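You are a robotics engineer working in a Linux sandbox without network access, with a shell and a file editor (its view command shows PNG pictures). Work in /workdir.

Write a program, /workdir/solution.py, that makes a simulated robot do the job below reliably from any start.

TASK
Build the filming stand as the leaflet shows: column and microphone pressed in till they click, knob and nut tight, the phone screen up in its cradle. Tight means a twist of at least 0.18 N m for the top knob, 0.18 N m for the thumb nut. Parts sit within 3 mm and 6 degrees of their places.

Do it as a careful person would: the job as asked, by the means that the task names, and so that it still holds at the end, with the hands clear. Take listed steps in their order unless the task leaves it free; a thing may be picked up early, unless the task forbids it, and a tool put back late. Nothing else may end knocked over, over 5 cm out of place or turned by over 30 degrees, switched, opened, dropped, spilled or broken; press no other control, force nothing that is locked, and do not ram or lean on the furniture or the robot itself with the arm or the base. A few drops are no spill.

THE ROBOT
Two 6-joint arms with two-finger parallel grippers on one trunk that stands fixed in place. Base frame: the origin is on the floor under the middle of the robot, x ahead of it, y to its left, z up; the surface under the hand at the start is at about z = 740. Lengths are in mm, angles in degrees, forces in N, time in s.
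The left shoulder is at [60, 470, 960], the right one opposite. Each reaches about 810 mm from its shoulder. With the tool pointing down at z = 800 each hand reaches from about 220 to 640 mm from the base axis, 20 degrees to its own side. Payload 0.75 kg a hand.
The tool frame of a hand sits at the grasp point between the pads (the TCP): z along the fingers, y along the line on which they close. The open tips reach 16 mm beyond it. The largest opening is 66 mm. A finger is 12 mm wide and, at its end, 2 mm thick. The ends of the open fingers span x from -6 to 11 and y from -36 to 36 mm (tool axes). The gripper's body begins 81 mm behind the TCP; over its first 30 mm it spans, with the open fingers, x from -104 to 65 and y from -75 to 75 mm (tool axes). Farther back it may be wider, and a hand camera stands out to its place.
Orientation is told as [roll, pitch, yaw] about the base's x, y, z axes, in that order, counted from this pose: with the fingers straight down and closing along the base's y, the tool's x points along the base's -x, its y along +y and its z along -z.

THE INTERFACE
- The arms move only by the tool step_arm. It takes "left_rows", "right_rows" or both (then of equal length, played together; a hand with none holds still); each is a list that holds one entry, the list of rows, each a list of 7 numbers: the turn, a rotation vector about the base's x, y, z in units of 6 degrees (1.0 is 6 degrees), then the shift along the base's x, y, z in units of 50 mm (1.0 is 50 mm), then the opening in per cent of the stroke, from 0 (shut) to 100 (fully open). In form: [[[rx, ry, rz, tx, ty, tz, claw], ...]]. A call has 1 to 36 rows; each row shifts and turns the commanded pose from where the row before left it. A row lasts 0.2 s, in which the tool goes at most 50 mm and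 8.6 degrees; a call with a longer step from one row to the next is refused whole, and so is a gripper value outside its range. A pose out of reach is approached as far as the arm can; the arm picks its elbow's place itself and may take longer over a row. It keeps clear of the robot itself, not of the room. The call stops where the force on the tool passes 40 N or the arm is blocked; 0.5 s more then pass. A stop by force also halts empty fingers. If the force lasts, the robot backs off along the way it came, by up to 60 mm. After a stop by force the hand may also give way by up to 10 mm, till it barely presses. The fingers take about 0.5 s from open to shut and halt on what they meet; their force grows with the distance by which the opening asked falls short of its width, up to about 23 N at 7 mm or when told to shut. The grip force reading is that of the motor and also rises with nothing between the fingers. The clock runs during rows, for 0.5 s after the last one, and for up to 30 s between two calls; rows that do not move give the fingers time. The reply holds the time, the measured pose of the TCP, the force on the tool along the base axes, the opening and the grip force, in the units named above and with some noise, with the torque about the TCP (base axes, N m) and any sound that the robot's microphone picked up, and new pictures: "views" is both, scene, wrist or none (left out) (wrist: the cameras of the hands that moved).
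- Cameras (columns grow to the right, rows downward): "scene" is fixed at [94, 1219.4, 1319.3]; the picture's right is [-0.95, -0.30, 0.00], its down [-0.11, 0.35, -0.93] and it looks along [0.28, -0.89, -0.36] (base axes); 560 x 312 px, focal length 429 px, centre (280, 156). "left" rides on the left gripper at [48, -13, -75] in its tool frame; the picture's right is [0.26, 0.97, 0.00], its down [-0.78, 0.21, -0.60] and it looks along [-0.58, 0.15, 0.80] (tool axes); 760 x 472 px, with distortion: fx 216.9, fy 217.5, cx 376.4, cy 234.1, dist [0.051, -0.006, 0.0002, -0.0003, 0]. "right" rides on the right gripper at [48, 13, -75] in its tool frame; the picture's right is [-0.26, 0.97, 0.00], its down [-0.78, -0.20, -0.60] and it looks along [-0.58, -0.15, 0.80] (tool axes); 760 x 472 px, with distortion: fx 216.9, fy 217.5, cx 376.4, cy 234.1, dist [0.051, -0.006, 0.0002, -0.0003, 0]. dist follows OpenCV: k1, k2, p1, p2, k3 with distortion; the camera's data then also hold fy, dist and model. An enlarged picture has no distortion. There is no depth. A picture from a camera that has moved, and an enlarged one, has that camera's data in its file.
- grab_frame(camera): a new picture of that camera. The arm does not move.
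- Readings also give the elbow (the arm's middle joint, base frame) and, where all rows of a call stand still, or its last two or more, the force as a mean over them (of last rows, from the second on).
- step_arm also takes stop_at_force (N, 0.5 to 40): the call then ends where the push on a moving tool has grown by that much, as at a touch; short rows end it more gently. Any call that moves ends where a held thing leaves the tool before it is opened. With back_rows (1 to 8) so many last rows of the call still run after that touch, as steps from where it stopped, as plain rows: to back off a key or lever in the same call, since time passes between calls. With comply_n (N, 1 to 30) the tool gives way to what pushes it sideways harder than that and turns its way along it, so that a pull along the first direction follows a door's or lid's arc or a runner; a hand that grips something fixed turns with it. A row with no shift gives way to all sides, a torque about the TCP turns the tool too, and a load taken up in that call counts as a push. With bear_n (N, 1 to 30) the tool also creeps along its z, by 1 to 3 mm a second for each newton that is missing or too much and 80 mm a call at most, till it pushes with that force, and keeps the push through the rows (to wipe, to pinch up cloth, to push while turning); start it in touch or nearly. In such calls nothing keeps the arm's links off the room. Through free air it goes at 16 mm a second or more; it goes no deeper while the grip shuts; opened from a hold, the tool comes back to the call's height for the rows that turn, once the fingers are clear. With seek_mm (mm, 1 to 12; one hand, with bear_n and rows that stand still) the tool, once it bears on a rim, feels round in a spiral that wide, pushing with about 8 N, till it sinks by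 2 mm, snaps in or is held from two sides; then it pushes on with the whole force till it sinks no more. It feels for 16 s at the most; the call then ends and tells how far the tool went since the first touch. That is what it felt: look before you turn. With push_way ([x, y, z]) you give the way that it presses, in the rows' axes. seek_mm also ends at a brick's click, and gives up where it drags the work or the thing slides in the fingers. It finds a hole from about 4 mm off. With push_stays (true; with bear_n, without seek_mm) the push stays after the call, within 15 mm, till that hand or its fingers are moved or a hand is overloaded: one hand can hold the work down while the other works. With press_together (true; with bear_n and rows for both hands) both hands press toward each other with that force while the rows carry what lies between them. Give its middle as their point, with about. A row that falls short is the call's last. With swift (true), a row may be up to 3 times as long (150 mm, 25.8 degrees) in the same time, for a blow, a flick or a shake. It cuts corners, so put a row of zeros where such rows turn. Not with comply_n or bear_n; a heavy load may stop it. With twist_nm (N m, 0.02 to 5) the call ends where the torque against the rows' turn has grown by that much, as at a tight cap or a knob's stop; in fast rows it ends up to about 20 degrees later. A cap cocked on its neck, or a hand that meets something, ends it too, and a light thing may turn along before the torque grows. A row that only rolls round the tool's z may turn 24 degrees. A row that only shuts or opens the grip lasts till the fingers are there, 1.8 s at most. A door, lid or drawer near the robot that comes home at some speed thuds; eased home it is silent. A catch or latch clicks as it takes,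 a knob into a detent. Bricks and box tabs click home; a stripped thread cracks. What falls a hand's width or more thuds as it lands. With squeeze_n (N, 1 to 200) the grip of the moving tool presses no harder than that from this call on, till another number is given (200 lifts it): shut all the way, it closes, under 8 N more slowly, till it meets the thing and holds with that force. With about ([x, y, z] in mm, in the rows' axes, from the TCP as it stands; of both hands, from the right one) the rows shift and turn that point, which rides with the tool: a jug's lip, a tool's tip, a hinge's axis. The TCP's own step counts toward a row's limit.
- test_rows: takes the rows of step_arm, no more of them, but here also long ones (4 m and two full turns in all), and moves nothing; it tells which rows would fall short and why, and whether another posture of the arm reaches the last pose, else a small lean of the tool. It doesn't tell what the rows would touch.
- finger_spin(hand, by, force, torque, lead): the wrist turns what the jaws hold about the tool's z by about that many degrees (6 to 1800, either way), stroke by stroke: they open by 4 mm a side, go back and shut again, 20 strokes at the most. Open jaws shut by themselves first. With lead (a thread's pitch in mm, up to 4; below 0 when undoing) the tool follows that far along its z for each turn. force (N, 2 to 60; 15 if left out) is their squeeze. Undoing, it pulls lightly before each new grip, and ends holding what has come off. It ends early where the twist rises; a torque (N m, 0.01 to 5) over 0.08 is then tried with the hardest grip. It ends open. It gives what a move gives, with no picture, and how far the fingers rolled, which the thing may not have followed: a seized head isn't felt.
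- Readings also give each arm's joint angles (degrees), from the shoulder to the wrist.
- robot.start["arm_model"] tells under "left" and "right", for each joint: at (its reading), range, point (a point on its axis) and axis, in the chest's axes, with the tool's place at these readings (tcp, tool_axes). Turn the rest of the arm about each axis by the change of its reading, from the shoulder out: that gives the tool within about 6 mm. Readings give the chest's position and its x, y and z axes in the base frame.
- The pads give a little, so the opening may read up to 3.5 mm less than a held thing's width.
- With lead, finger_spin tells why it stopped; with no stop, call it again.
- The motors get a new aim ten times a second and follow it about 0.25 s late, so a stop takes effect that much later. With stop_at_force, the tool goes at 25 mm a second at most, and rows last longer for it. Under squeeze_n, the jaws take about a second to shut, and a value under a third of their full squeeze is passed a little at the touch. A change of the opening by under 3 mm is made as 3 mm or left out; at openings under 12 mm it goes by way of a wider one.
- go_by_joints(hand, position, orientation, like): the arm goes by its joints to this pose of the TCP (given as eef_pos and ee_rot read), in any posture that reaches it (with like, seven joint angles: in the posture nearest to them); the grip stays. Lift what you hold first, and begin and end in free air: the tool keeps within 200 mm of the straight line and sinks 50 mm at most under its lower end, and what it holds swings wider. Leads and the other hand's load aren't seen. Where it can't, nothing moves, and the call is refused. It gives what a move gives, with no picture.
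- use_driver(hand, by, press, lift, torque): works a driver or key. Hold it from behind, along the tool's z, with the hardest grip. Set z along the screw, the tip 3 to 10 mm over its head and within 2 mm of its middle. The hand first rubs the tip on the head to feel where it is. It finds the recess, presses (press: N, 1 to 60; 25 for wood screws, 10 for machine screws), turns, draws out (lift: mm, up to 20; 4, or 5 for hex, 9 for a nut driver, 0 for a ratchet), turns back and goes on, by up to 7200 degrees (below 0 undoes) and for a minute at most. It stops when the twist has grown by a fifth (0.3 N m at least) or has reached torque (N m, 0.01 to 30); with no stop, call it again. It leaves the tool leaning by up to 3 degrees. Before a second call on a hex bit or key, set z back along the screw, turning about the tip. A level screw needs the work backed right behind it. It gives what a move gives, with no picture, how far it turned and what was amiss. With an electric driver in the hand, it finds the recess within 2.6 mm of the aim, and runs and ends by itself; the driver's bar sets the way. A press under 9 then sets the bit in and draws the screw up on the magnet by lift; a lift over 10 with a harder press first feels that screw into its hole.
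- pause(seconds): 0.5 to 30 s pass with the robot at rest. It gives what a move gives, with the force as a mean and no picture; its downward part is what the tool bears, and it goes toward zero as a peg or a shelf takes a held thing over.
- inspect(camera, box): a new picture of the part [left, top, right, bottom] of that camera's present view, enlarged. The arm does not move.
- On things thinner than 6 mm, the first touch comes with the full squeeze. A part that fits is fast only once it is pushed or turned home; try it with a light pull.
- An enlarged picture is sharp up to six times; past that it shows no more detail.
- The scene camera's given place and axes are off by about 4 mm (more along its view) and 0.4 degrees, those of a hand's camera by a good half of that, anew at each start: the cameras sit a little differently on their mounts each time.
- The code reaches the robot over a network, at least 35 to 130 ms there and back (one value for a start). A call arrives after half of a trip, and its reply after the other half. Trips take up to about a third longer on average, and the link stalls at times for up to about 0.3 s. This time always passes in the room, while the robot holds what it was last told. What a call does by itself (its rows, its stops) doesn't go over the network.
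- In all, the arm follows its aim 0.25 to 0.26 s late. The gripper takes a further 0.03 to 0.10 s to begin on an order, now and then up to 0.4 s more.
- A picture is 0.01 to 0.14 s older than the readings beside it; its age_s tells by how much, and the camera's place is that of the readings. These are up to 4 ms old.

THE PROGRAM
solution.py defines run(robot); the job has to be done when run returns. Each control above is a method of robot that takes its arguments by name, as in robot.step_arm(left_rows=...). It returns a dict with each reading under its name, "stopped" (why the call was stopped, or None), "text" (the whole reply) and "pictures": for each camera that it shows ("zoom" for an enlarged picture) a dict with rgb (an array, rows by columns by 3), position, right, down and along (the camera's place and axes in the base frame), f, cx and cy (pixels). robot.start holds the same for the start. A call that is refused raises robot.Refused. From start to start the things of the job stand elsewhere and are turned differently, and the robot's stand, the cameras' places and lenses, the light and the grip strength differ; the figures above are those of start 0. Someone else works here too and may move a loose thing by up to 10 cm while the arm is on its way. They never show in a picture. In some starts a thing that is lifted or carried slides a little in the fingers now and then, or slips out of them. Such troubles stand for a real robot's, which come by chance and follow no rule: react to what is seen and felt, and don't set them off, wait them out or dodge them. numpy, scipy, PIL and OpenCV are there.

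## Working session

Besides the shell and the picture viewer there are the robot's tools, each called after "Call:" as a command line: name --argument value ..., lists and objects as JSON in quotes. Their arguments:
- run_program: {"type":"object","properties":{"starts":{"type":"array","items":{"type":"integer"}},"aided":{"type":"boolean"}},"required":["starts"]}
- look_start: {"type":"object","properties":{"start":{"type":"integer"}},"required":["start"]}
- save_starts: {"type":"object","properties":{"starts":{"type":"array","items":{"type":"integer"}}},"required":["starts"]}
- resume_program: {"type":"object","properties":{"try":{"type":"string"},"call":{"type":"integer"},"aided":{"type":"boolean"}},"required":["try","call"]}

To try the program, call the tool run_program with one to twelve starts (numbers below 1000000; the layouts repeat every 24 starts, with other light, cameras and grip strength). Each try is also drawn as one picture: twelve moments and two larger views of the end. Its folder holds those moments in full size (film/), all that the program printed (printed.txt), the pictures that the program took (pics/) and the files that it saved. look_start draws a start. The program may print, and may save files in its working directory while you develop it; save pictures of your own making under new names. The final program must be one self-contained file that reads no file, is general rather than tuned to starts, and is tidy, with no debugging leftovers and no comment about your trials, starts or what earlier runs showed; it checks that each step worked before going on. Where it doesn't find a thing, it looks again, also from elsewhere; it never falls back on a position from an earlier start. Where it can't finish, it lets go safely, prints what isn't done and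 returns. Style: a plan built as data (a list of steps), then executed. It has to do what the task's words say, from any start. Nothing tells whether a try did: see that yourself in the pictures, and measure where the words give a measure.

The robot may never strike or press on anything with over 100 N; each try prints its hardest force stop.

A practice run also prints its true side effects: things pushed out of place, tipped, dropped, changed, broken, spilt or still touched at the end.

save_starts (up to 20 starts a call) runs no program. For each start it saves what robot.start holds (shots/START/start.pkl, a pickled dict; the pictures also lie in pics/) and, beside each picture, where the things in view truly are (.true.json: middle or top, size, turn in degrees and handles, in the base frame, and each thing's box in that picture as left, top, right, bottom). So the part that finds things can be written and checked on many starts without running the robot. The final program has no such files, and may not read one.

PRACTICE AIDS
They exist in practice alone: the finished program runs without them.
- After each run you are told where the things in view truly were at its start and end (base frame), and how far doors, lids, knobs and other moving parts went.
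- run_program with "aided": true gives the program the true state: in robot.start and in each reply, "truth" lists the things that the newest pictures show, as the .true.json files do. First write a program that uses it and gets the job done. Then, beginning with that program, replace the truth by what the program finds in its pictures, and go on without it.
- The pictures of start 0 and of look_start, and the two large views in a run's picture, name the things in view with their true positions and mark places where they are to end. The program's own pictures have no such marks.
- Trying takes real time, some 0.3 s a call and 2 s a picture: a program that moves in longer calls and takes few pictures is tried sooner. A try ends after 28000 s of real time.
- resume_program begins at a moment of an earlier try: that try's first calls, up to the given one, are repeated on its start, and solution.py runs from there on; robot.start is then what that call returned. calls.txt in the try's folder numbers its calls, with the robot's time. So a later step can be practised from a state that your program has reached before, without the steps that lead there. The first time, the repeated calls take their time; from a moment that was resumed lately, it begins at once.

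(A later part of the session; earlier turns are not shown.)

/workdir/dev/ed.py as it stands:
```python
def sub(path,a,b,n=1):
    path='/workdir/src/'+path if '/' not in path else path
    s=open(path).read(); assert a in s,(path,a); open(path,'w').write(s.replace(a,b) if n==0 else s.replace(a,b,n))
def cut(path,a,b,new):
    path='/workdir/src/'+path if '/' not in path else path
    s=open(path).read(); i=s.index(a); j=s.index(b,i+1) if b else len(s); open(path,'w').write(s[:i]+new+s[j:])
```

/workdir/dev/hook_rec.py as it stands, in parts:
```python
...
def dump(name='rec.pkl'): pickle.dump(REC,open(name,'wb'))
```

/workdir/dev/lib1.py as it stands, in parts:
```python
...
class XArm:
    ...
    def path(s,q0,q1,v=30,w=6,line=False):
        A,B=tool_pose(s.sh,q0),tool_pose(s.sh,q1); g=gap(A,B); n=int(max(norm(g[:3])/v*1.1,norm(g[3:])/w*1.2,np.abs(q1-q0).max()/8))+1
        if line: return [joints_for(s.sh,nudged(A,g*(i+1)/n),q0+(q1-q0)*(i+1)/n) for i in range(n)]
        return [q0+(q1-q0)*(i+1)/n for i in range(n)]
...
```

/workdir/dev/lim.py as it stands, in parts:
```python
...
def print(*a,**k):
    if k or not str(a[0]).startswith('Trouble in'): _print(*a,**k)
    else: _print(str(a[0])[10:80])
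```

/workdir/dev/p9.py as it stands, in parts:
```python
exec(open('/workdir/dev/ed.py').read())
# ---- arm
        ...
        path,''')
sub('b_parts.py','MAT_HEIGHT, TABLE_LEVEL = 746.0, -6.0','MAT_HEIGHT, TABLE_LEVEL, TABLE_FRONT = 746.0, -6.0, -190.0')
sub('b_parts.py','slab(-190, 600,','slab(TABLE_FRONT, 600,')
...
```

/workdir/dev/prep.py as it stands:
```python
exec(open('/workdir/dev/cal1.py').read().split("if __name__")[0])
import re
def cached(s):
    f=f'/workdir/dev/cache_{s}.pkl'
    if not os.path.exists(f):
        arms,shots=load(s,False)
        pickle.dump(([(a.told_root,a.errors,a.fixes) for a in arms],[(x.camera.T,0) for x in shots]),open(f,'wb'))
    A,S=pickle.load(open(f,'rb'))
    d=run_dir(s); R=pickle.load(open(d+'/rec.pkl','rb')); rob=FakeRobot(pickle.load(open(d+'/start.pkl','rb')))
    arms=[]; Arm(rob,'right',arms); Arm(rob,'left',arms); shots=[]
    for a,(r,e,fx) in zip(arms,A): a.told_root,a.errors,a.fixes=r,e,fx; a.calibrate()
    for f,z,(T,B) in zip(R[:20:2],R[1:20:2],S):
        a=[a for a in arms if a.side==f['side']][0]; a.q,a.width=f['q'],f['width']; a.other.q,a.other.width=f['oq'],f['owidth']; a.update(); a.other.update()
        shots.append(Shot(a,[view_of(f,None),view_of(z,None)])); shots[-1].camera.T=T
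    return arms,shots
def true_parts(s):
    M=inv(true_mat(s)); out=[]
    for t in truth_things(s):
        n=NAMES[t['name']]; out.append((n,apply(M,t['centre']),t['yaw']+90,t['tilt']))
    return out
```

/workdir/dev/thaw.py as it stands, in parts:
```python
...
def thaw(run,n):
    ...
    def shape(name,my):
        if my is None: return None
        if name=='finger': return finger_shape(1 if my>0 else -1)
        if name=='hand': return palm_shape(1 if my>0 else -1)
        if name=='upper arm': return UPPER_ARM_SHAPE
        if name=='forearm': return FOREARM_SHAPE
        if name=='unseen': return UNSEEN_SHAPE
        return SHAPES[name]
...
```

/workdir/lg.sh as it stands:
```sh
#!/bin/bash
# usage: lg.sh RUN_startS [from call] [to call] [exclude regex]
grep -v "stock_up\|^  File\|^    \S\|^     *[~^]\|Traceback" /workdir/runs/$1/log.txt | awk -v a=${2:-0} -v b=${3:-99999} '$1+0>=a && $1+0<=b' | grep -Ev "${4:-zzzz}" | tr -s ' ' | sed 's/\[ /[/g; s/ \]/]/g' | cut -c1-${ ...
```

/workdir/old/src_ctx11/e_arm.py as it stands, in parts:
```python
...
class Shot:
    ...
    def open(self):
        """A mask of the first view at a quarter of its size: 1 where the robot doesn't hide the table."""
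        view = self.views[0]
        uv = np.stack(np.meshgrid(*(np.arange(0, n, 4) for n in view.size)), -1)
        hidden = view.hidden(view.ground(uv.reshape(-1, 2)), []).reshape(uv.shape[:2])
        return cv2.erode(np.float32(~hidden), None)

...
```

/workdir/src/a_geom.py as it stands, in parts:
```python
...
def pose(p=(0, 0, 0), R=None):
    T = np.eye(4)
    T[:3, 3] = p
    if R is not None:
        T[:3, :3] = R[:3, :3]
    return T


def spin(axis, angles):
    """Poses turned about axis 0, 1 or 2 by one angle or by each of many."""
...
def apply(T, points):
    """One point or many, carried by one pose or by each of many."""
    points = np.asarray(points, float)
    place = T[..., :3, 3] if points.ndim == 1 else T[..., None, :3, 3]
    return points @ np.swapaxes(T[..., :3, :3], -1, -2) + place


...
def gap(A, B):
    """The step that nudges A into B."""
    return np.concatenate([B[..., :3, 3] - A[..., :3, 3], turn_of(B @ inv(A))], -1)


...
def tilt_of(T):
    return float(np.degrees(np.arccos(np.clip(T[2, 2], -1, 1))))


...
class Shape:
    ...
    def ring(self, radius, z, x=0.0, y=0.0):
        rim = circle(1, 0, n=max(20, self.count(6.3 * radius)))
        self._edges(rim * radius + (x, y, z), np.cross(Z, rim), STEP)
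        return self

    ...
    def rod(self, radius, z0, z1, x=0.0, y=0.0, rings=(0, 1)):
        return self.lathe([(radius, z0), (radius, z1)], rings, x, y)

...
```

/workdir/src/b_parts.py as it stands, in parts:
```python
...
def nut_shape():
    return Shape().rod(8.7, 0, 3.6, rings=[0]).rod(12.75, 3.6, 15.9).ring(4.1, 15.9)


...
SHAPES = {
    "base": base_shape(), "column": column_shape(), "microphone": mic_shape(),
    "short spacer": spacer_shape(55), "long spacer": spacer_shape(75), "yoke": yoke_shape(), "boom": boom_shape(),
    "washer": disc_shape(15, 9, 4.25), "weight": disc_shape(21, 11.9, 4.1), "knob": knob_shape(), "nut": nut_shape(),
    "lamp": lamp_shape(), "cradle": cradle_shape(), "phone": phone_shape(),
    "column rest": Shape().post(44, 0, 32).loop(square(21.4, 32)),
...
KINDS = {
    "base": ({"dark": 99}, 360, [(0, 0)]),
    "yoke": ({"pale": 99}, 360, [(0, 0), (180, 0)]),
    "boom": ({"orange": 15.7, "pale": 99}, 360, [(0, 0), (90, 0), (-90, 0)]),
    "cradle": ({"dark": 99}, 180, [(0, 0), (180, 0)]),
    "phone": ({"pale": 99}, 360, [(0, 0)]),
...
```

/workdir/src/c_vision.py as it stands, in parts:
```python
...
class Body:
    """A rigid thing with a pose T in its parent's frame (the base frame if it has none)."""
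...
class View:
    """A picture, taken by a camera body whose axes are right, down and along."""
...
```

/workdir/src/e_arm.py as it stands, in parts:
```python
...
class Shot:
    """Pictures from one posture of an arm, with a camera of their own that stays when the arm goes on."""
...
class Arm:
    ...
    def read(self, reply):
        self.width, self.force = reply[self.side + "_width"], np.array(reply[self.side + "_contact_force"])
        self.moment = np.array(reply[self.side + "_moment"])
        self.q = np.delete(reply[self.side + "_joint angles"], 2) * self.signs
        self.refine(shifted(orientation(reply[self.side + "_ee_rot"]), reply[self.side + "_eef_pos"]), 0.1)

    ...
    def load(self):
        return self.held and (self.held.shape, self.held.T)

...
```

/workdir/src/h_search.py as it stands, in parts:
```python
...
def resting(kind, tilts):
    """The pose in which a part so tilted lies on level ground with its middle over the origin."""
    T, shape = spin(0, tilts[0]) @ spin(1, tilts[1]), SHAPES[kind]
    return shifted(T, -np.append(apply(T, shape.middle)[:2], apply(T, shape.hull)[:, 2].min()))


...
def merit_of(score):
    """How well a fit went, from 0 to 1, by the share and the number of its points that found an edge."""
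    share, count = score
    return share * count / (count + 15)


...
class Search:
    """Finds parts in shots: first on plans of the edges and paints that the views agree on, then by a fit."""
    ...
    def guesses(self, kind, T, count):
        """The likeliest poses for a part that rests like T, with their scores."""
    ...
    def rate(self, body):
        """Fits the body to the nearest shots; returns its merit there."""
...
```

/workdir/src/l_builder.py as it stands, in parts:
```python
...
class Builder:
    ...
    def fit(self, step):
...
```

View /workdir/dev/sheet.png

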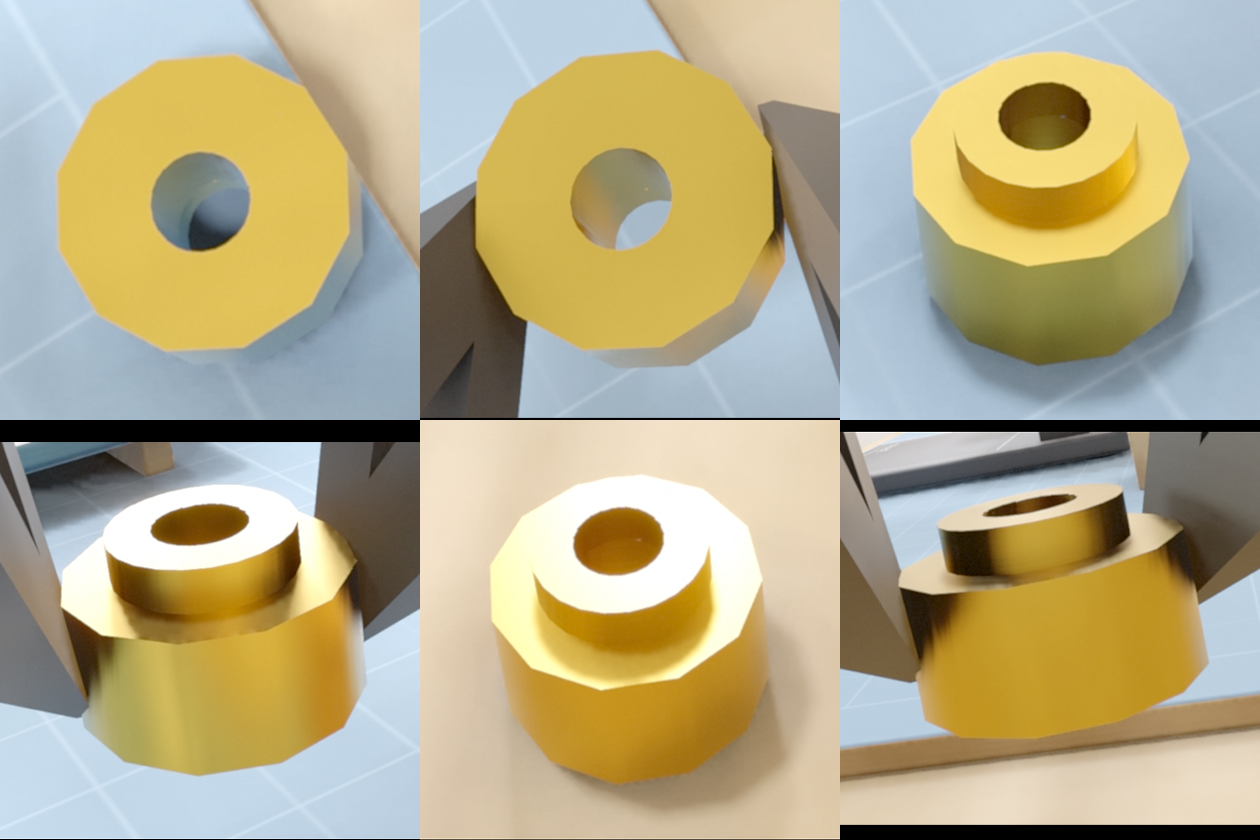

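```bash
cd /workdir && cat src/e_arm.py; cat dev/lim.py; sed -n 1,40p src/f_mat.py; W=160 ./lg.sh 037_start348 | sed -n 519,532p; ls runs/037_start348/pics | tail -8; ls runs/037_start348
```

```text
# ---------------------------------------------------------------------------
# One arm: its readings, its calibration, its camera and its soft joints
# ---------------------------------------------------------------------------
PINCH = np.array([3.6, 0.0, 11.0])


class Trouble(Exception):
    """Something did not go as planned; the step may be tried again."""


class Blocked(Trouble):
    """There is no free way for an arm; it has not moved."""


def camera_pose(picture):
    axes = np.array([picture["right"], picture["down"], picture["along"]]).T
    return pose(picture["position"], Rotation.from_matrix(axes).as_matrix())


def orientation(angles):
    return pose(R=Rotation.from_euler("xyz", angles, degrees=True).as_matrix()) @ DOWN


class Shot:
    """Pictures from one posture of an arm, with a camera of their own that stays when the arm goes on."""

    def __init__(self, arm, views):
        self.arm, self.q, self.views = arm, arm.q, views
        self.camera = Body("camera", None, arm.camera.world)
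        blinders = [Body(body.name, body.shape, inv(self.camera.T) @ body.world, self.camera)
                    for body in arm.blinders + [arm.held] * bool(arm.held)]
        for view in views:
            view.camera, view.blinders = self.camera, blinders

    @cached_property
    def unhidden(self):
        """A mask of the first view at a quarter of its size: 1 where the robot doesn't hide the table."""
        view = self.views[0]
        uv = np.stack(np.meshgrid(*(np.arange(0, n, 4) for n in view.size)), -1)
        hidden = view.hidden(view.ground(uv.reshape(-1, 2)), []).reshape(uv.shape[:2])
        return cv2.erode(np.float32(~hidden), None)

    def sees(self, point, hiders):
        view = self.views[0]
        return view.inside(view.project(point), 8) and not view.hidden(point[None], hiders)[0]


class Lag:
    """How far the aims of soft joints must lie from where they are to be. It is learnt as the arm moves.

    Its terms: three weights that make the arm sag, then each joint's dead band, then what is left over."""
    STIFFNESS = np.radians([70, 300, 260, 58, 45, 12])

    def __init__(self):
        self.terms = np.array([16, 6, 2.1, 0.14, 0.72, 0.45, 0.2, 0.2, 0.1, 0, -0.1, 0.5, 0, -0.1, 0])
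        self.doubt = np.diag([3, 1, 0.3, 0.05, 0.15, 0.12, 0.1, 0.1, 0.1, 0.1, 0.3, 0.5, 0.2, 0.2, 0.2]) ** 2

    def slopes(self, q, ways):
        sag = -weighing(q) / self.STIFFNESS[:, None]
        each = np.eye(6) + 0 * sag[..., :1]
        return np.concatenate([sag, each * np.asarray(ways)[..., None], each], -1)

    def aim(self, q, ways=0):
        """The aims for these postures, reached with the joints going these ways (-1 to 1)."""
        return q + self.slopes(q, ways) @ self.terms

    def learn(self, aim, q, ways, gone):
        """Takes in where an aim has brought the arm in free air, so many degrees from where it was."""
        back, slopes = np.linalg.inv(jacobian(q)), self.slopes(q, ways)
        wander = 0.25 * back[:, :3]
        self.doubt[9:, 9:] += (wander @ wander.T + np.eye(6) * 0.05 ** 2) * min(0.05 + gone / 12, 3)
        slack = 0.07 + (1 - np.abs(ways)) * (self.terms[3:9] + 0.2)
        noise = back @ np.diag([0.7] * 3 + [0.1] * 3) ** 2 @ back.T + np.diag(slack ** 2)
        surprise, spread = aim - self.aim(q, ways), slopes @ self.doubt @ slopes.T + noise
        spread *= max(1, surprise @ np.linalg.solve(spread, surprise) / 30)
        gain = self.doubt @ slopes.T @ np.linalg.inv(spread)
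        self.terms = self.terms + gain @ surprise
        self.terms[3:9] = self.terms[3:9].clip(0.03)
        self.doubt -= gain @ slopes @ self.doubt

    def reload(self):
        """The hand has taken up or let go of something."""
        self.doubt[2, 2] += 0.5 ** 2


class Arm:
    STROKE = 66.0
    # Standard deviations of the calibration's unknowns: the shoulder's pose, the joints' zeros, the camera's mount
    DOUBT = np.array([25, 25, 4, 0.7, 0.7, 3, 1.5, 0.7, 0.7, 3, 1.5, 4, 2, 2, 2, 0.25, 0.25, 0.25])

    def __init__(self, robot, side, pair):
        self.robot, self.side, self.pair = robot, side, pair
        pair.append(self)
        self.sign = 1 if side == "right" else -1
        self.signs = np.array([self.sign, 1, 1, self.sign, 1, self.sign])
        model, chest = robot.start["arm_model"][side], np.array(robot.start["chest position"])
        self.shoulder = pose(chest + model["point"][1])
        tool = pose(chest + model["tcp"], Rotation.from_matrix(np.array(model["tool_axes"]).T).as_matrix())
        self.told_mount = inv(tool) @ camera_pose(robot.start["pictures"][side])
        self.lens = View(robot.start["pictures"][side], None)
        self.hand = Body("hand", palm_shape(self.sign))
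        self.camera = Body("camera", None, self.told_mount, self.hand)
        self.fingers = [Body("finger", finger_shape(s), parent=self.hand) for s in (-1, 1)]
        self.links = [Body("upper arm", UPPER_ARM_SHAPE), Body("forearm", FOREARM_SHAPE)]
        self.told_root, self.errors, self.fixes = self.shoulder, np.zeros(18), []
        self.root, self.trim = self.shoulder, np.eye(4)
        self.held, self.hold, self.clicks, self.lag = None, None, 0, Lag()
        self.read(robot.start)
        self.aim, self.opening, self.astray = self.q.copy(), self.width, True

    @property
    def other(self):
        return next(arm for arm in self.pair if arm is not self)

    @property
    def bodies(self):
        return [self.hand, *self.fingers, *self.links] + [self.held] * bool(self.held)

    @property
    def blinders(self):
        """The robot's bodies that may hide something from this arm's camera."""
        return self.fingers + self.other.bodies

    # Readings and calibration

    def read(self, reply):
        self.width, self.force = reply[self.side + "_width"], np.array(reply[self.side + "_contact_force"])
        self.moment = np.array(reply[self.side + "_moment"])
        self.q = np.delete(reply[self.side + "_joint angles"], 2) * self.signs
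        self.refine(shifted(orientation(reply[self.side + "_ee_rot"]), reply[self.side + "_eef_pos"]), 0.1)

    def refine(self, tool, turn_noise):
        """Sharpens the joint readings by a reading of the tool's pose and moves the arm's bodies there."""
        J, weights = jacobian(self.q), 1 / np.array([0.07] * 3 + [turn_noise] * 3) ** 2
        miss = gap(self.shoulder @ tool_pose(self.q), tool)
        self.q = self.q + np.linalg.solve(J.T @ (J * weights[:, None]) + np.eye(6) / 0.2 ** 2, J.T @ (weights * miss))
        self.update()

    def update(self):
        chain = self.frames(self.q)
        self.links[0].T, self.links[1].T, self.hand.T = chain[1], chain[2], chain[-1]
        for finger, s in zip(self.fingers, (-1, 1)):
            finger.T = pose(Y * s * self.width / 2)

    def frames(self, q):
        *joints, tool = frames(np.asarray(q) + self.errors[6:12])
        return [self.root @ T for T in joints + [tool @ self.trim]]

    def joints(self, T):
        """The readings at which the tool truly is at T."""
        return joints_for(inv(self.root) @ T @ inv(self.trim)) - self.errors[6:12]

    def movers(self, q, opening, load=None):
        """The arm's shapes with their poses in these postures; load is a shape with its pose in the hand."""
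        chain = self.frames(np.atleast_2d(q))
        parts = [(self.hand.shape, np.eye(4))] + ([load] if load else [])
        parts += [(finger.shape, pose(Y * s * opening / 2)) for finger, s in zip(self.fingers, (-1, 1))]
        return [(shape, chain[-1] @ T) for shape, T in parts] + [(FOREARM_SHAPE, chain[2])]

    @property
    def load(self):
        return self.held and (self.held.shape, self.held.T)

    def camera_at(self, q, errors):
        return nudged(self.told_root, errors[:6]) @ tool_pose(q + errors[6:12]) @ nudged(self.told_mount, errors[12:])

    def camera_slopes(self, q):
        here = self.camera_at(q, self.errors)
        return np.stack([gap(here, self.camera_at(q, self.errors + 0.01 * step)) * 100 for step in np.eye(18)], -1)

    def calibrate(self):
        """Finds the errors that explain where the camera was seen to be: fixes of readings, pose and covariance."""
        for robust in (False, False, True, True):
            H = np.diag(1 / self.DOUBT ** 2)
            g = -H @ self.errors
            if self.fixes:
                q, seen, spread = map(np.array, zip(*self.fixes))
                weights = np.linalg.inv(spread + np.diag([0.3] * 3 + [0.08] * 3) ** 2)
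                slopes, miss = self.camera_slopes(q), gap(self.camera_at(q, self.errors), seen)
                weights /= 1 + np.einsum("ni,nij,nj->n", miss, weights, miss)[:, None, None] / 100 * robust
                H = H + np.einsum("nia,nij,njb->ab", slopes, weights, slopes)
                g = g + np.einsum("nia,nij,nj->a", slopes, weights, miss)
            self.errors = self.errors + np.linalg.solve(H, g)
        self.root, self.camera.T = nudged(self.told_root, self.errors[:6]), nudged(self.told_mount, self.errors[12:])
        self.trim = np.eye(4)
        self.update()

    def keep_trim(self):
        """Takes the hand's pose, as a fit has left it, for true till the next long move."""
        self.trim = self.trim @ inv(self.frames(self.q)[-1]) @ self.hand.T

    # Pictures

    def picture(self, points=None):
        """The camera's whole view, or an enlarged one of these points."""
        if points is None:
            picture = self.robot.grab_frame(camera=self.side)["pictures"][self.side]
        else:
            size = self.lens.size
            uv = self.lens.pixels(apply(inv(self.camera.world), points)).clip(0, size)
            half = size / 2 * np.clip((np.ptp(uv, axis=0) / size).max() + 0.03, 1 / 6, 0.95)
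            middle = ((uv.min(0) + uv.max(0)) / 2).clip(half, size - half)
            box = [int(v) for v in (*(middle - half), *(middle + half))]
            picture = self.robot.inspect(camera=self.side, box=box)["pictures"]["zoom"]
        self.refine(camera_pose(picture) @ inv(self.told_mount), 0.02)
        view = View(picture, self.camera)
        view.blinders = self.blinders
        return view

    # Motion

    def call(self, method, **arguments):
        try:
            reply = getattr(self.robot, method)(**arguments)
        except self.robot.Refused as refusal:
            raise Trouble(f"the {self.side} arm refused a move ({refusal})") from refusal
        for arm in self.pair:
            arm.read(reply)
        self.clicks += len(re.findall("snap|click", "".join(re.findall("heard:.*", reply["text"]))))
        return reply

    def sync(self):
        """In free air: gives the arm an aim that is known exactly, a little over where it is."""
        aim = self.lag.aim(self.q) - (0, 3, 0, 0, 0, 0)
        T = self.shoulder @ tool_pose(aim)
        angles = Rotation.from_matrix((T @ DOWN)[:3, :3]).as_euler("xyz", degrees=True)
        with suppress(Trouble):
            reply = self.call("go_by_joints", hand=self.side, position=T[:3, 3].tolist(), orientation=angles.tolist(),
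                              like=np.insert(aim * self.signs, 2, 0).tolist())
            self.astray = bool(reply["stopped"])
            self.aim = self.q.copy() if self.astray else aim

    def send(self, aims, openings=None):
        """Plays these joint aims, a row each, with these openings or with the one that the fingers have."""
        poses = tool_pose(np.vstack([self.aim, aims]))
        rows, openings = [], [self.opening] * len(aims) if openings is None else openings
        for step, self.opening in zip(gap(poses[:-1], poses[1:]), openings):
            n = int(max(norm(step[:3]) / 48, norm(step[3:]) / 8.3)) + 1
            claw = float(np.clip(100 * self.opening / self.STROKE, 0, 100))
            rows += [[*(step[3:] / 6 / n).tolist(), *(step[:3] / 50 / n).tolist(), claw]] * n
        for start in range(0, len(rows), 36):
            reply = self.call("step_arm", **{self.side + "_rows": [rows[start:start + 36]]})
            if reply["stopped"]:
                self.aim, self.astray = self.q.copy(), True
                raise Trouble(f"the {self.side} arm was stopped ({reply['stopped']})")
        self.aim = np.array(aims[-1])

    def follow(self, path, free=True, openings=None):
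        """Goes through these postures, a row each. In free air the lag is learnt."""
        start = self.q
        if leeway(path).min() < min(leeway(start), 0) - 4:
            raise Blocked(f"the {self.side} arm can't reach that far")
        ways = np.clip(np.diff(np.vstack([start, path]), axis=0) / 0.04, -1, 1)
        aims = self.lag.aim(path, ways)
        self.send(np.vstack([aims, aims[-1]]), None if openings is None else [*openings, openings[-1]])
        if free:
            self.lag.learn(self.aim, self.q, ways[-1], norm((self.q - start) * (1, 1, 1, 0.5, 0.5, 0.2)))

    def trace(self, tools, pace, free=True):
        """Goes from the first of these poses through the others, at so many millimetres a row and no joint hurrying."""
        path, steps = self.joints(tools), np.linalg.norm(gap(tools[:-1], tools[1:]).reshape(-1, 2, 3), axis=2)
        rows = np.hstack([steps / (pace, min(0.75 * pace, 6)), np.abs(np.diff(path, axis=0)) / 7]).max(1)
        self.follow(paced(path, rows), free)

    def glide(self, goal, pace, free=True):
        """Goes straight to a pose."""
        self.trace(between(self.hand.T, goal, 12), pace, free)

    def settle(self, goal, tolerance, tries, way=Z):
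        """Comes to a pose afresh from that way till the tool lies within the tolerance across it; returns the miss."""
        q = self.joints(goal)
        run_up, least = self.joints(shifted(goal, 6 * way)) - q, np.array([0.15, 0.35, 0.4, 0.35, 0.35, 0.3])
        outward = np.where(way @ self.root[:3, :3] @ jacobian(q)[:3] < 0, -1, 1)
        run_up = np.where(np.abs(run_up) < least, outward * least, run_up)
        for _ in range(tries):
            self.follow(q + np.outer((1, 1, 0.5, 0), run_up))
            miss = apply(self.hand.T, PINCH) - apply(goal, PINCH)
            note("  try", miss, self.q - q, np.sign(run_up), q.round())
            if norm(np.cross(miss, way)) < tolerance and abs(miss @ way) < 1.6:
                break
        return miss

    def push(self, q, force):
        """How far beyond a posture the aim must lie for the fingertips to exert this force."""
        J, R = jacobian(q + self.errors[6:12]), self.root[:3, :3]
        torque = np.cross(self.hand.T[:3, :3] @ PINCH / 1000, force)
        return (np.degrees(J[:3].T @ (force @ R)) / 1000 + J[3:].T @ (torque @ R)) / Lag.STIFFNESS

    def bear_down(self, start, force):
        """Presses down where the tool touched at the pose start, stirring a little; returns how far it had sunk."""
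        sunk = (apply(start, PINCH) - apply(self.hand.T, PINCH))[2]
        q = self.joints(shifted(start, -sunk * Z))
        if leeway(q) < -8:
            raise Trouble(f"the {self.side} arm can't reach that far")
        aim = self.lag.aim(q, np.sign(self.push(q, -Z)))
        self.send([aim + self.push(q, push) for push in (*circle(2, -force, n=4), -force * Z)])
        return sunk

    def relax(self):
        """Stays where it is and presses no more."""
        self.send(np.linspace(self.aim, self.lag.aim(self.q), 4)[1:])

    def stroke(self, axis, start, angle, opening):
        """Turns the tool from the pose start clockwise about the z of a frame, opens it and goes back a little higher.

        Returns the torque that the turn met at its end, and how far the tool was then pulled aside."""
        tools = axis @ spin(2, np.linspace(0, -angle, int(angle / 3) + 2)) @ inv(axis) @ start
        tools = tools[:max(2, np.append(leeway(self.joints(tools)) > -3, False).argmin())]
        self.trace(shifted(tools, -Z), 8, free=False)
        lever = (self.hand.place - axis[:3, 3]) @ self.root[:3, :3] / 1000
        torque, aside = (self.moment + np.cross(lever, self.force))[2], gap(tools[-1], self.hand.T)[:2]
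        note("stroke", torque, self.force, gap(tools[-1], self.hand.T).round(1), self.other.force, self.width)
        self.grip(opening)
        self.trace(shifted(tools, np.outer(np.minimum(np.arange(len(tools)), 2.5), Z))[::-1], 8)
        return torque, aside

    def grip(self, opening):
        self.send([self.aim], [opening])
def log_truth(robot,k):
    if DEV['start'].get('truth'): pickle.dump([robot.grab_frame(camera=c).get('truth') for c in ('scene','right','left')[:1+2*(k==19)]],open('truth_%d.pkl'%k,'wb'))
def _run(robot):
    DEV['start']=dict(robot.start)
    if RESUME: builder=load_state(robot,'/workdir/runs/%s/state_%d.pkl'%RESUME)
    else: builder=Builder(robot); builder.scout.survey()
    try:
        for k in range(RESUME[1] if RESUME else 0,LIMIT):
            save_state(builder,'state_%d.pkl'%k); note('STATE',k,'real',int(time.time()-DEV['t0']))
            if k not in SKIP: builder.carry_out(PLAN[k])
            if k in(1,8,10,15,16): log_truth(robot,k)
        save_state(builder,'state_%d.pkl'%LIMIT); note('STATE',LIMIT)
    except Trouble as e: print('GAVE UP',e); builder.retire(); return
    if LIMIT==len(PLAN): builder.retire(); print('DONE'); log_truth(robot,19)
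_print=print
def print(*a,**k):
    if k or not str(a[0]).startswith('Trouble in'): _print(*a,**k)
    else: _print(str(a[0])[10:80])
# ---------------------------------------------------------------------------
# Finding the mat, which gives the world its frame and the arms their calibration
# ---------------------------------------------------------------------------
MAT_GRID = Body("mat", mat_shape())


def tones(rgb):
    """Brightness, blueness and redness, as logarithms."""
    r, g, b = np.moveaxis(np.log(np.asarray(rgb, np.float32) + 12), -1, 0)
    return np.stack([(r + g + b) / 3, b - r, (r + b) / 2 - g], -1)


def blue_and_wood(view):
    """Which pixels have the colour of the mat, and which that of the table."""
    light, blue, red = np.moveaxis(tones(cv2.GaussianBlur(view.rgb, (0, 0), 1)), -1, 0)
    least = np.interp(view.rgb.max(2), (215, 250), (0.22, 0.06))
    plain = (np.abs(blue) < 1.0) & (np.abs(red) < 0.14) & (light > 3.9)
    return plain & (blue > least), plain & (blue < -least)


def align_with_mat(views, slopes, spread):
    """The unknowns that lay the views' blue pixels on the mat and their wood beside it, and how well they do.

    slopes: for each view, how its camera moves with the unknowns; spread: their covariance."""
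    sights, factor = [], np.linalg.cholesky(spread)
    for view, slope in zip(views, slopes):
        uv = np.stack(np.meshgrid(*(np.arange(2, n, 6) for n in view.size)), -1).reshape(-1, 2)
        blue, wood = (mask[uv[:, 1], uv[:, 0]] for mask in blue_and_wood(view))
        keep = (np.abs(view.ground(uv)[:, :2]) < MAT_HALF + 120).all(1) & (blue | wood)
        sights.append((view.camera.place, view.rays(uv)[keep], blue[keep], slope @ factor))

    def chances(x, softness):
        result = []
        for eye, rays, blue, slope in sights:
            step = slope @ x
            turned, eye = rays @ turn(step[3:]).T, eye + step[:3]
            beyond = np.abs(eye[:2] - turned[:, :2] * (eye[2] / np.minimum(turned[:, 2:], -0.02))) - MAT_HALF
            result.append(0.5 + np.where(blue, -0.47, 0.47) * np.tanh(np.maximum(*beyond.T) / softness))
        return np.concatenate(result)

 820 1491 fit094 look_at_load x1 nut 0.96/123 | nut[0. -0.3 0.3 0.1 1.2 0.1]
 821 1494 > stopped in row 9 (right hand): the held thing left the tool; the commanded pose is now the measured one
 821 1494 TROUBLE the right arm was stopped (stopped in row 9 (right hand): the held thing left the tool; the commanded pose is now the measured one)
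 857 1563 fit095 leaflet leafle 0.67/517 | leafle[-1.9 2.1 0. 0. -0.2 0.]
 857 1563 rss 414
 857 1563 choose ===== nut [83. -297. -4.] r48u az-15 c24 | r45u az50 c0 [0. -0. 13.] True
 859 1577 fit096 look_at x7 LOST nut 0.07/15 | 
 859 1577 TROUBLE the nut is not where it was
 894 1639 fit097 leaflet leafle 0.66/512 | leafle[-1.9 1.9 0.1 0.1 -0.2 0.1]
 894 1639 rss 414
 894 1639 choose ===== nut [77. -220. -5.] r31u az161 c44 | r35u az40 c1 [0. 0. 13.] True
 897 1658 fit098 look_at x1 nut 0.86/160 | nut[-2. 0.3 0.1 -0.6 4.3 0.5]
 901 1665 try [0.08 -0.85 -0.02] [-0.06 0.25 -0.44 -0.07 0.46 0.22] [-1. -1. -1. 1. 1. -1.] [24. 66. 44. 17. 96. -144.]
 902 1666 grip 0 24.10
994_left.json
994_left.png
995_zoom.json
995_zoom.png
997_left.json
997_left.png
998_zoom.json
998_zoom.png
calls.txt
film
film.png
fits
log.txt
pics
printed.txt
sends.pkl
solution.py
state_0.pkl
state_1.pkl
state_10.pkl
state_11.pkl
state_12.pkl
state_13.pkl
state_14.pkl
state_15.pkl
state_2.pkl
state_3.pkl
state_4.pkl
state_5.pkl
state_6.pkl
state_7.pkl
state_8.pkl
state_9.pkl
```

```bash
cd /workdir && cat dev/c2.py; cat runs/037_start348/pics/995_zoom.json; echo; cat runs/037_start348/pics/994_left.json; echo; ls runs/037_start348/pics | wc -l; ls runs/037_start348/pics | sed -n 1,12p; grep -l "Search(" dev/*.py; sed -n 40,78p src/f_mat.py
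```

```text
import sys,pickle,json,time,glob,os
for f in sorted(glob.glob('/workdir/src/*.py')): exec(compile(open(f).read(),f,'exec'))
from PIL import Image
def overlay(view,bodies,hiders,S=1,gamma=.7,flip=True):
    im=cv2.resize((255*(view.rgb/255.)**gamma).astype(np.uint8),None,fx=S,fy=S,interpolation=cv2.INTER_CUBIC)
    for t in traces_of([view],bodies,hiders,1):
        uv=t.misses()[1]
        for q,m in zip(uv,t.matched()): cv2.circle(im,(int(((q[0]+.5)*S-.5)*16),int(((q[1]+.5)*S-.5)*16)),14,(0,255,0) if m else (255,0,0),-1,cv2.LINE_AA,4)
    return np.ascontiguousarray(im[::-1,::-1]) if flip else im
def tile(ims,cols,out='/workdir/dev/sheet.png',scale=1):
    h,w=max(i.shape[0] for i in ims),max(i.shape[1] for i in ims)
    W=np.zeros((h*((len(ims)+cols-1)//cols),w*cols,3),np.uint8)
    for i,im in enumerate(ims): W[(i//cols)*h:(i//cols)*h+im.shape[0],(i%cols)*w:(i%cols)*w+im.shape[1]]=im
    if scale!=1: W=cv2.resize(W,None,fx=scale,fy=scale,interpolation=cv2.INTER_AREA)
    Image.fromarray(W).save(out)
NAMES={'stand base':'base','square column':'column','microphone':'microphone','short spacer':'short spacer','long spacer':'long spacer','lamp yoke':'yoke','camera boom':'boom','thick washer':'washer','counterweight':'weight','top knob':'knob','thumb nut':'nut','spot lamp':'lamp','phone cradle':'cradle','phone':'phone'}
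CENTRE={'base':(0,0,21),'column':(0,0,109),'microphone':(0,0,37),'short spacer':(0,0,27.5),'long spacer':(0,0,37.5),'yoke':(-29,0,8),'boom':(-20,0,28),'washer':(0,0,4.5),'weight':(0,0,6),'knob':(0,0,12),'nut':(0,0,8),'lamp':(0,0,23),'cradle':(0,0,7.5),'phone':(0,0,4.5)}
def truth_things(s):
    seen={}
    for c in ('scene','left','right'):
        for t in json.load(open(f'/workdir/shots/{s}/pics/000_{c}.true.json'))['things']: seen[(t['name'],tuple(t['centre']))]=t
    return list(seen.values())
def true_mat(s):
    b=[t for t in truth_things(s) if t['name']=='stand base'][0]['centre']; return pose((b[0]+15,b[1],746))
def start_of(s): return pickle.load(open(f'/workdir/shots/{s}/start.pkl','rb'))
np.set_printoptions(precision=2,suppress=True,linewidth=200)
class FakeRobot:
    class Refused(Exception): pass
    def __init__(s,start): s.start=start
def run_dir(s,n=None):
    return sorted(d for d in glob.glob(f'/workdir/runs/*_start{s}') if os.path.exists(d+'/rec.pkl') and (n is None or int(os.path.basename(d)[:3]) in np.atleast_1d(n)))[-1]
def view_of(r,camera):
    return View(dict(rgb=r['rgb'],f=r['f'][0],fy=r['f'][1],cx=r['centre'][0],cy=r['centre'][1],dist=r['k']),camera)
{"position": [369.2, 88.7, 1094.9], "right": [-0.9951, 0.0843, -0.0509], "down": [0.0247, 0.7137, 0.7], "along": [0.0954, 0.6953, -0.7123], "f": 418.5, "cx": 374.2, "cy": 427.6, "age_s": 0.03}
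{"position": [369.2, 88.7, 1094.9], "right": [-0.9951, 0.0843, -0.0509], "down": [0.0247, 0.7136, 0.7001], "along": [0.0954, 0.6954, -0.7123], "f": 216.9, "cx": 376.4, "cy": 234.1, "fy": 217.5, "dist": [0.051, -0.006, 0.0002, -0.0003, 0], "model": "radial", "age_s": 0.047}
730
000_left.json
000_left.png
000_right.json
000_right.png
000_scene.json
000_scene.png
003_right.json
003_right.png
004_zoom.json
004_zoom.png
007_right.json
007_right.png
dev/f1.py
dev/lf3.py
dev/mock.py
dev/x24.py

    x = np.zeros(len(spread))
    for softness in (20, 7, 3):
        x = minimize(lambda x: x @ x / 2 - 0.2 * np.log(chances(x, softness)).sum(), x, method="BFGS",
                     options={"gtol": 0.1, "maxiter": 30}).x
    blue = np.concatenate([sight[2] for sight in sights])
    return factor @ x, float((chances(x, 3)[blue] > 0.5).sum() / (blue.sum() + 30))


def mat_in(picture):
    """The mat's pose in the robot's frame, roughly; None if the picture doesn't show it."""
    view = View(picture, Body("camera", None, camera_pose(picture)))
    grid = np.stack(np.meshgrid(np.arange(150, 900, 5), np.arange(-800, 800, 5), [MAT_HEIGHT]), -1)[:, :, 0]
    uv = view.project(grid)
    blue = view.sample(blue_and_wood(view)[0].astype(np.float32), uv)
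    score = cv2.blur(np.where(view.inside(uv), blue - 0.1, 0), (60, 160), borderType=cv2.BORDER_CONSTANT)
    mat = pose(grid[np.unravel_index(score.argmax(), score.shape)])
    view.camera.T = inv(mat) @ camera_pose(picture)
    lever = np.vstack([np.radians(np.cross(Z, view.camera.place))[:, None], Z[:, None]])
    step, share = align_with_mat([view], [np.eye(6)], np.diag([30, 40, 2, 0.15, 0.15, 0.15]) ** 2 + 9 * lever @ lever.T)
    seen = camera_pose(picture) @ inv(nudged(view.camera.T, step))
    return pose((*seen[:2, 3], MAT_HEIGHT), spin(2, yaw_of(seen))) if share > 0.4 else None


def calibrate_on_mat(arm, shots):
    """Calibrates an arm by the mat's edges and grid; returns how many of its shots agree with the result."""
    for shot in shots:
        shot.camera.T = arm.camera_at(shot.q, arm.errors)
    arm.errors = arm.errors + align_with_mat([shot.views[0] for shot in shots],
                                             [arm.camera_slopes(shot.q) for shot in shots], np.diag(arm.DOUBT ** 2))[0]
    for radii in ((8, 5, 3, 2, 1), (4, 2, 1)):
        arm.fixes = []
        for shot in shots:
            shot.camera.T = arm.camera_at(shot.q, arm.errors)
            share = fit(shot.views, [MAT_GRID], {shot.camera: [5] * 3 + [1] * 3}, [], radii)[MAT_GRID][0]
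            if share > 0.1:
                arm.fixes.append((shot.q, shot.camera.T, 4 * shot.camera.doubt))
        arm.calibrate()
    return sum(norm(gap(arm.camera_at(q, arm.errors), T)[:3]) < 2 for q, T, _ in arm.fixes)
```

```bash
cd /workdir && cat >> dev/thaw.py <<'E'
def reshots(run,n):
    """the shots of the search whose leaflet fit has number n"""
    d=thaw(run,n); files=sorted(glob.glob(f'/workdir/runs/{run}/pics/*_[lr]*.png'),key=lambda f:int(os.path.basename(f).split('_')[0]))
    cachef=f'/tmp/idx_{run}.pkl'
    if os.path.exists(cachef): idx=pickle.load(open(cachef,'rb'))
    else:
        idx={np.array(Image.open(f).convert('RGB'))[::40,::40].tobytes():f for f in files}; pickle.dump(idx,open(cachef,'wb'))
    out=[]
    for v in d['views']:
        f=idx[np.ascontiguousarray(v.rgb[::40,::40]).tobytes()]; k=int(os.path.basename(f).split('_')[0])
        z=f'/workdir/runs/{run}/pics/{k+1:03d}_zoom'; j=json.load(open(z+'.json')); j['rgb']=np.array(Image.open(z+'.png').convert('RGB'))
        zv=View(j,v.camera); zv.blinders=v.blinders
        s=Shot.__new__(Shot); s.views=[v,zv]; s.camera=v.camera; out.append(s)
    return out
def state_things(run,k):
    d=pickle.load(open(f'/workdir/runs/{run}/state_{k}.pkl','rb')); B=[Body(n,SHAPES[n],T) for n,T,_ in d['things']]
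    for x,(_,_,p) in zip(B,d['things']): x.parent=None if p is None or p<0 else B[p]
    return B,[B[i] for i in d['built']]
E
python3 - <<'E'
exec(open('/workdir/dev/ed.py').read())
sub('b_parts.py','''    return Shape().rod(8.7, 0, 3.6, rings=[0]).rod(12.75, 3.6, 15.9).ring(4.1, 15.9)''','''    return Shape().rod(8.7, 0, 3.6).rod(12.75, 3.6, 15.9).ring(4.1, 0).ring(4.1, 15.9)''',1)
E
cat > dev/x41.py <<'E'
exec(open('/workdir/dev/thaw.py').read())
run='037_start348'
B,built=state_things(run,15)
for n in (95,97):
    shots=reshots(run,n); s=Search(shots,built)
    for tilts in KINDS['nut'][2]:
        for sc,T in s.guesses('nut',resting('nut',tilts),3):
            b=Body('nut',SHAPES['nut'],T); m=s.rate(b); print(n,tilts,round(float(sc),2),apply(T,b.shape.middle).round(),'->',round(m,2),apply(b.T,b.shape.middle).round(1),round(tilt_of(b.T)))
for n in (93,94,98,99,104,105,106,107):
    d=thaw(run,n); p=d['bodies'][0]; T0=p.T
    out=[]
    r=fit(d['views'],d['bodies'],d['free'],d['hiders'],d['radii'],d['priors']); T1=p.T; out.append((round(merit_of(r[p]),2),r[p][1]))
    for z in (15.9,19.5):
        p.T=T1@pose((0,0,z),spin(0,180)); T=p.T
        r=fit(d['views'],d['bodies'],d['free'],d['hiders'],d['radii'],{}); out.append((round(merit_of(r[p]),2),r[p][1],gap(T,p.T).round(1)))
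    print(n,out)
E
python3 dev/x41.py
```

```text
95 (0, 0) 0.36 [  80. -298.    8.] -> 0.62 [  82.2 -297.3    3.5] 3
95 (0, 0) 0.13 [ -90. -365.    8.] -> 0.03 [ -88.8 -367.2    9.5] 6
95 (0, 0) 0.11 [ 105. -168.    8.] -> 0.06 [ 104.4 -165.7   11.7] 6
95 (0, 180) 0.42 [  80. -298.    8.] -> 0.59 [  82.2 -297.4    7.2] 179
95 (0, 180) 0.42 [  80. -298.    8.] -> 0.62 [  82.1 -297.3    7.2] 179
95 (0, 180) 0.41 [  80. -298.    8.] -> 0.63 [  82.1 -297.3    7.2] 179
95 (0, 90) 0.24 [  85. -165.   13.] -> 0.09 [  82.5 -167.3   19.2] 90
95 (0, 90) 0.23 [  88. -162.   13.] -> 0.11 [  84.5 -164.3   19.7] 85
95 (0, 90) 0.21 [ 118. -165.   13.] -> 0.1 [ 116.1 -166.9   16.9] 87
97 (0, 0) 0.37 [  75. -222.    8.] -> 0.59 [  76.7 -220.3    3.3] 5
97 (0, 0) 0.13 [ -90. -365.    8.] -> 0.04 [ -88.7 -367.5    9.2] 5
97 (0, 0) 0.12 [  65. -220.    8.] -> 0.14 [  67.  -220.     5.7] 5
97 (0, 180) 0.45 [  75. -222.    8.] -> 0.56 [  76.3 -220.5    7.2] 177
97 (0, 180) 0.43 [  75. -220.    8.] -> 0.58 [  76.3 -220.5    7.1] 177
97 (0, 180) 0.42 [  75. -220.    8.] -> 0.58 [  76.2 -220.5    7.3] 177
97 (0, 90) 0.25 [  75. -228.   13.] -> 0.38 [  79.9 -221.4    3.4] 87
97 (0, 90) 0.24 [  85. -165.   13.] -> 0.08 [  82.5 -167.2   18.9] 91
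97 (0, 90) 0.23 [  88. -165.   13.] -> 0.09 [  85.1 -167.2   18.4] 84
93 [(0.87, 157), (0.47, 133, array([ 0.1,  0. ,  2.9, -0.1, -0.7, -0. ])), (0.5, 141, array([-0.1,  0. , -0.1, -0.3, -0.4,  0. ]))]
94 [(0.86, 123), (0.42, 106, array([ 2.4, -0. , -2.3,  0.1, -0.1,  0.1])), (0.42, 107, array([-0.1,  0. ,  0.2,  0.2, -0.1,  0.2]))]
98 [(0.8, 161), (0.77, 228, array([-0.3,  0.2,  3.4, -0.7,  0.3,  0. ])), (0.8, 237, array([ 0. ,  0.1,  0.1, -0.6,  0.1, -0. ]))]
99 [(0.65, 98), (0.81, 166, array([-3. , -0.5,  0.2, -0.1,  3.5,  0. ])), (0.8, 164, array([-1.1, -0.5,  3.2, -0.1,  3.5,  0. ]))]
104 [(0.8, 162), (0.78, 231, array([-0.1,  0.5,  3.3, -0.8, -0. ,  0. ])), (0.77, 229, array([-0. ,  0.3, -0.1, -0.8, -0. ,  0. ]))]
105 [(0.74, 160), (0.76, 218, array([-0. ,  0.2,  3.6, -0.8, -0.1,  0. ])), (0.75, 216, array([ 0. ,  0. ,  0.1, -0.8, -0.1,  0. ]))]
106 [(0.62, 107), (0.79, 164, array([-3. , -0.2, -1.1, -0.1,  2.8,  0.1])), (0.77, 162, array([-0.3, -0.2,  1.3, -0.1,  2.8,  0.1]))]
107 [(0.6, 100), (0.77, 162, array([-3.3, -0.5,  1.4, -0.6,  6.5,  0.8])), (0.78, 163, array([-0.8, -0.6,  3.9, -0.7,  6.5,  0.8]))]
```

```bash
cd /workdir && cat dev/mock.py; cat dev/ed.py
```

```text
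# mock.py LAYOUT|RUN[:K] ... : runs the plan on a perfect kinematic robot with perfect sight
exec(open('/workdir/dev/prep.py').read())
H=open('/workdir/dev/hook.py').read(); exec(H[H.index('def load_state'):H.index('def truth(')]); exec(H[H.index('def desc'):H.index('def spy(')])
import traceback
DEV={}; M=dict(t=0,calls=0,turned=0,worst=[]); V=os.environ.get('V','')
def note(*a):
    if a[0] in('TURN','ASIDE') or V: print('   ',*['%.1f'%x if isinstance(x,float) else x for x in a])
Lag.aim=lambda s,q,ways=0: q+0
Lag.learn=lambda *a: None
def send(s,aims,openings=None):
    if openings is not None: s.opening=openings[-1]
    aims=np.array(aims); room=M['b'].room; who=sys._getframe(2).f_code.co_name
    M['t']+=.2*len(aims)+.65; M['calls']+=1
    if who=='travel':
        r=min(room.room_for(s,q,s.width if openings is None else openings[i])[0] for i,q in enumerate(aims))
        if r<3: print('    close travel',s.side,round(r,1))
    s.q=aims[-1].copy(); s.aim=s.q.copy()
    if s.opening>0: s.width=min(s.opening,66)
    elif s.hold and not s.held: s.width=max(s.hold.width-.8,0)
    s.update()
Arm.send=send; Arm.sync=lambda s: setattr(s,'astray',False)
def bear(s,start,force): s.clicks+=force>10 and s.hold.part.name!='base'; M['t']+=1.7; return 0
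Arm.bear_down=bear
_stroke=Arm.stroke
def stroke(s,axis,start,angle,opening):
    shut=s.opening==0; M['turned']=M['turned']+angle if shut else 0; _stroke(s,axis,start,angle,opening)
    M['h']=M.get('h',0)-shut*angle/360*PITCH
    return .1+.3*(shut and M['h']<0),np.zeros(2)
Arm.stroke=stroke
def pic(s,points=None): M['calls']+=1; M['t']+=.15
Arm.picture=pic
Scout.match=lambda s,*a: True
def study(s,arms,host,mouth,span,radii=None):
    M['calls']+=2
    if host.name in('knob','nut'): M['h']=host.T[2,3]-[x for x in PLAN if x.part==host.name][0].seat[2]
    return {b:.9 for b in s.room.things}
Scout.study=study
Scout.take_stock=lambda s: print('    STOCK')
_choose=Builder.choose
def choose(s,step):
    t=time.time(); r=_choose(s,step); h=r[1]; c=h[0].cost+h[1].cost
    if c>60 or not r[2] or V or time.time()-t>5 or step.part in os.environ.get('SHOW',''): print('   ',step.part,r[0].place.round(),desc(h[0]),'|',desc(h[1]),apply(h[0].grasp,PINCH).round(),'' if r[2] else 'via %s'%h[1].part.place.round(),'%.0fs'%(time.time()-t))
    return r
Builder.choose=choose
class R0:
    Refused=Exception
def builder_for(a):
    if a.isdigit():
        s=int(a); arms,shots=cached(s); b=Builder(arms[0].robot); room=b.room; room.arms[:]=arms; room.locate_stand()
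        room.things=[Body(n,SHAPES[n],T) for n,T in pickle.load(open(f'/workdir/dev/found_{s}.pkl','rb')) if n!='leaflet']
        if s==7: [x for x in room.things if x.name=='column'][0].T=pose((100,-165,4))
        room.built=[room.things[0]]; room.things.append(Search(shots,[]).leaflet())
        for x in arms: x.q=PARKED.copy(); x.aim=x.q.copy(); x.width=x.opening=66; x.astray=False; x.update()
        return b,0
    if '@' in a:
        a,xy=a.split('@'); b,k=builder_for(a); mid=sum(x.root[:3,3] for x in b.room.arms)/2; d=np.append(np.array(eval(xy))-mid[:2],0)
        for x in b.room.arms: x.root=shifted(x.root,d); x.update()
        b.room.locate_stand(); return b,k
    run,k=(a+':0').split(':')[:2]; p=f'/workdir/runs/{run}/state_{k}.pkl'; r=R0(); r.start=pickle.load(open(p,'rb'))['start']; b=load_state(r,p)
    for x in b.room.arms: x.q=PARKED.copy(); x.aim=x.q.copy(); x.width=x.opening=66; x.astray=False; x.update()
    return b,int(k)
def play(a):
    b,k=builder_for(a); M.update(b=b,t=0,calls=0); t0=time.time(); print('==',a)
    try:
        for step in PLAN[k:int(os.environ.get('TO',99))]: b.carry_out(step)
        b.retire()
    except Trouble as e: print('    GAVE UP',e)
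    except Exception: traceback.print_exc()
    print('    sim %.0f s, %d calls, cpu %.0f s'%(M['t'],M['calls'],time.time()-t0)); return b
if __name__=='__main__':
    for a in sys.argv[1:]: play(a)
def sub(path,a,b,n=1):
    path='/workdir/src/'+path if '/' not in path else path
    s=open(path).read(); assert a in s,(path,a); open(path,'w').write(s.replace(a,b) if n==0 else s.replace(a,b,n))
def cut(path,a,b,new):
    path='/workdir/src/'+path if '/' not in path else path
    s=open(path).read(); i=s.index(a); j=s.index(b,i+1) if b else len(s); open(path,'w').write(s[:i]+new+s[j:])
```

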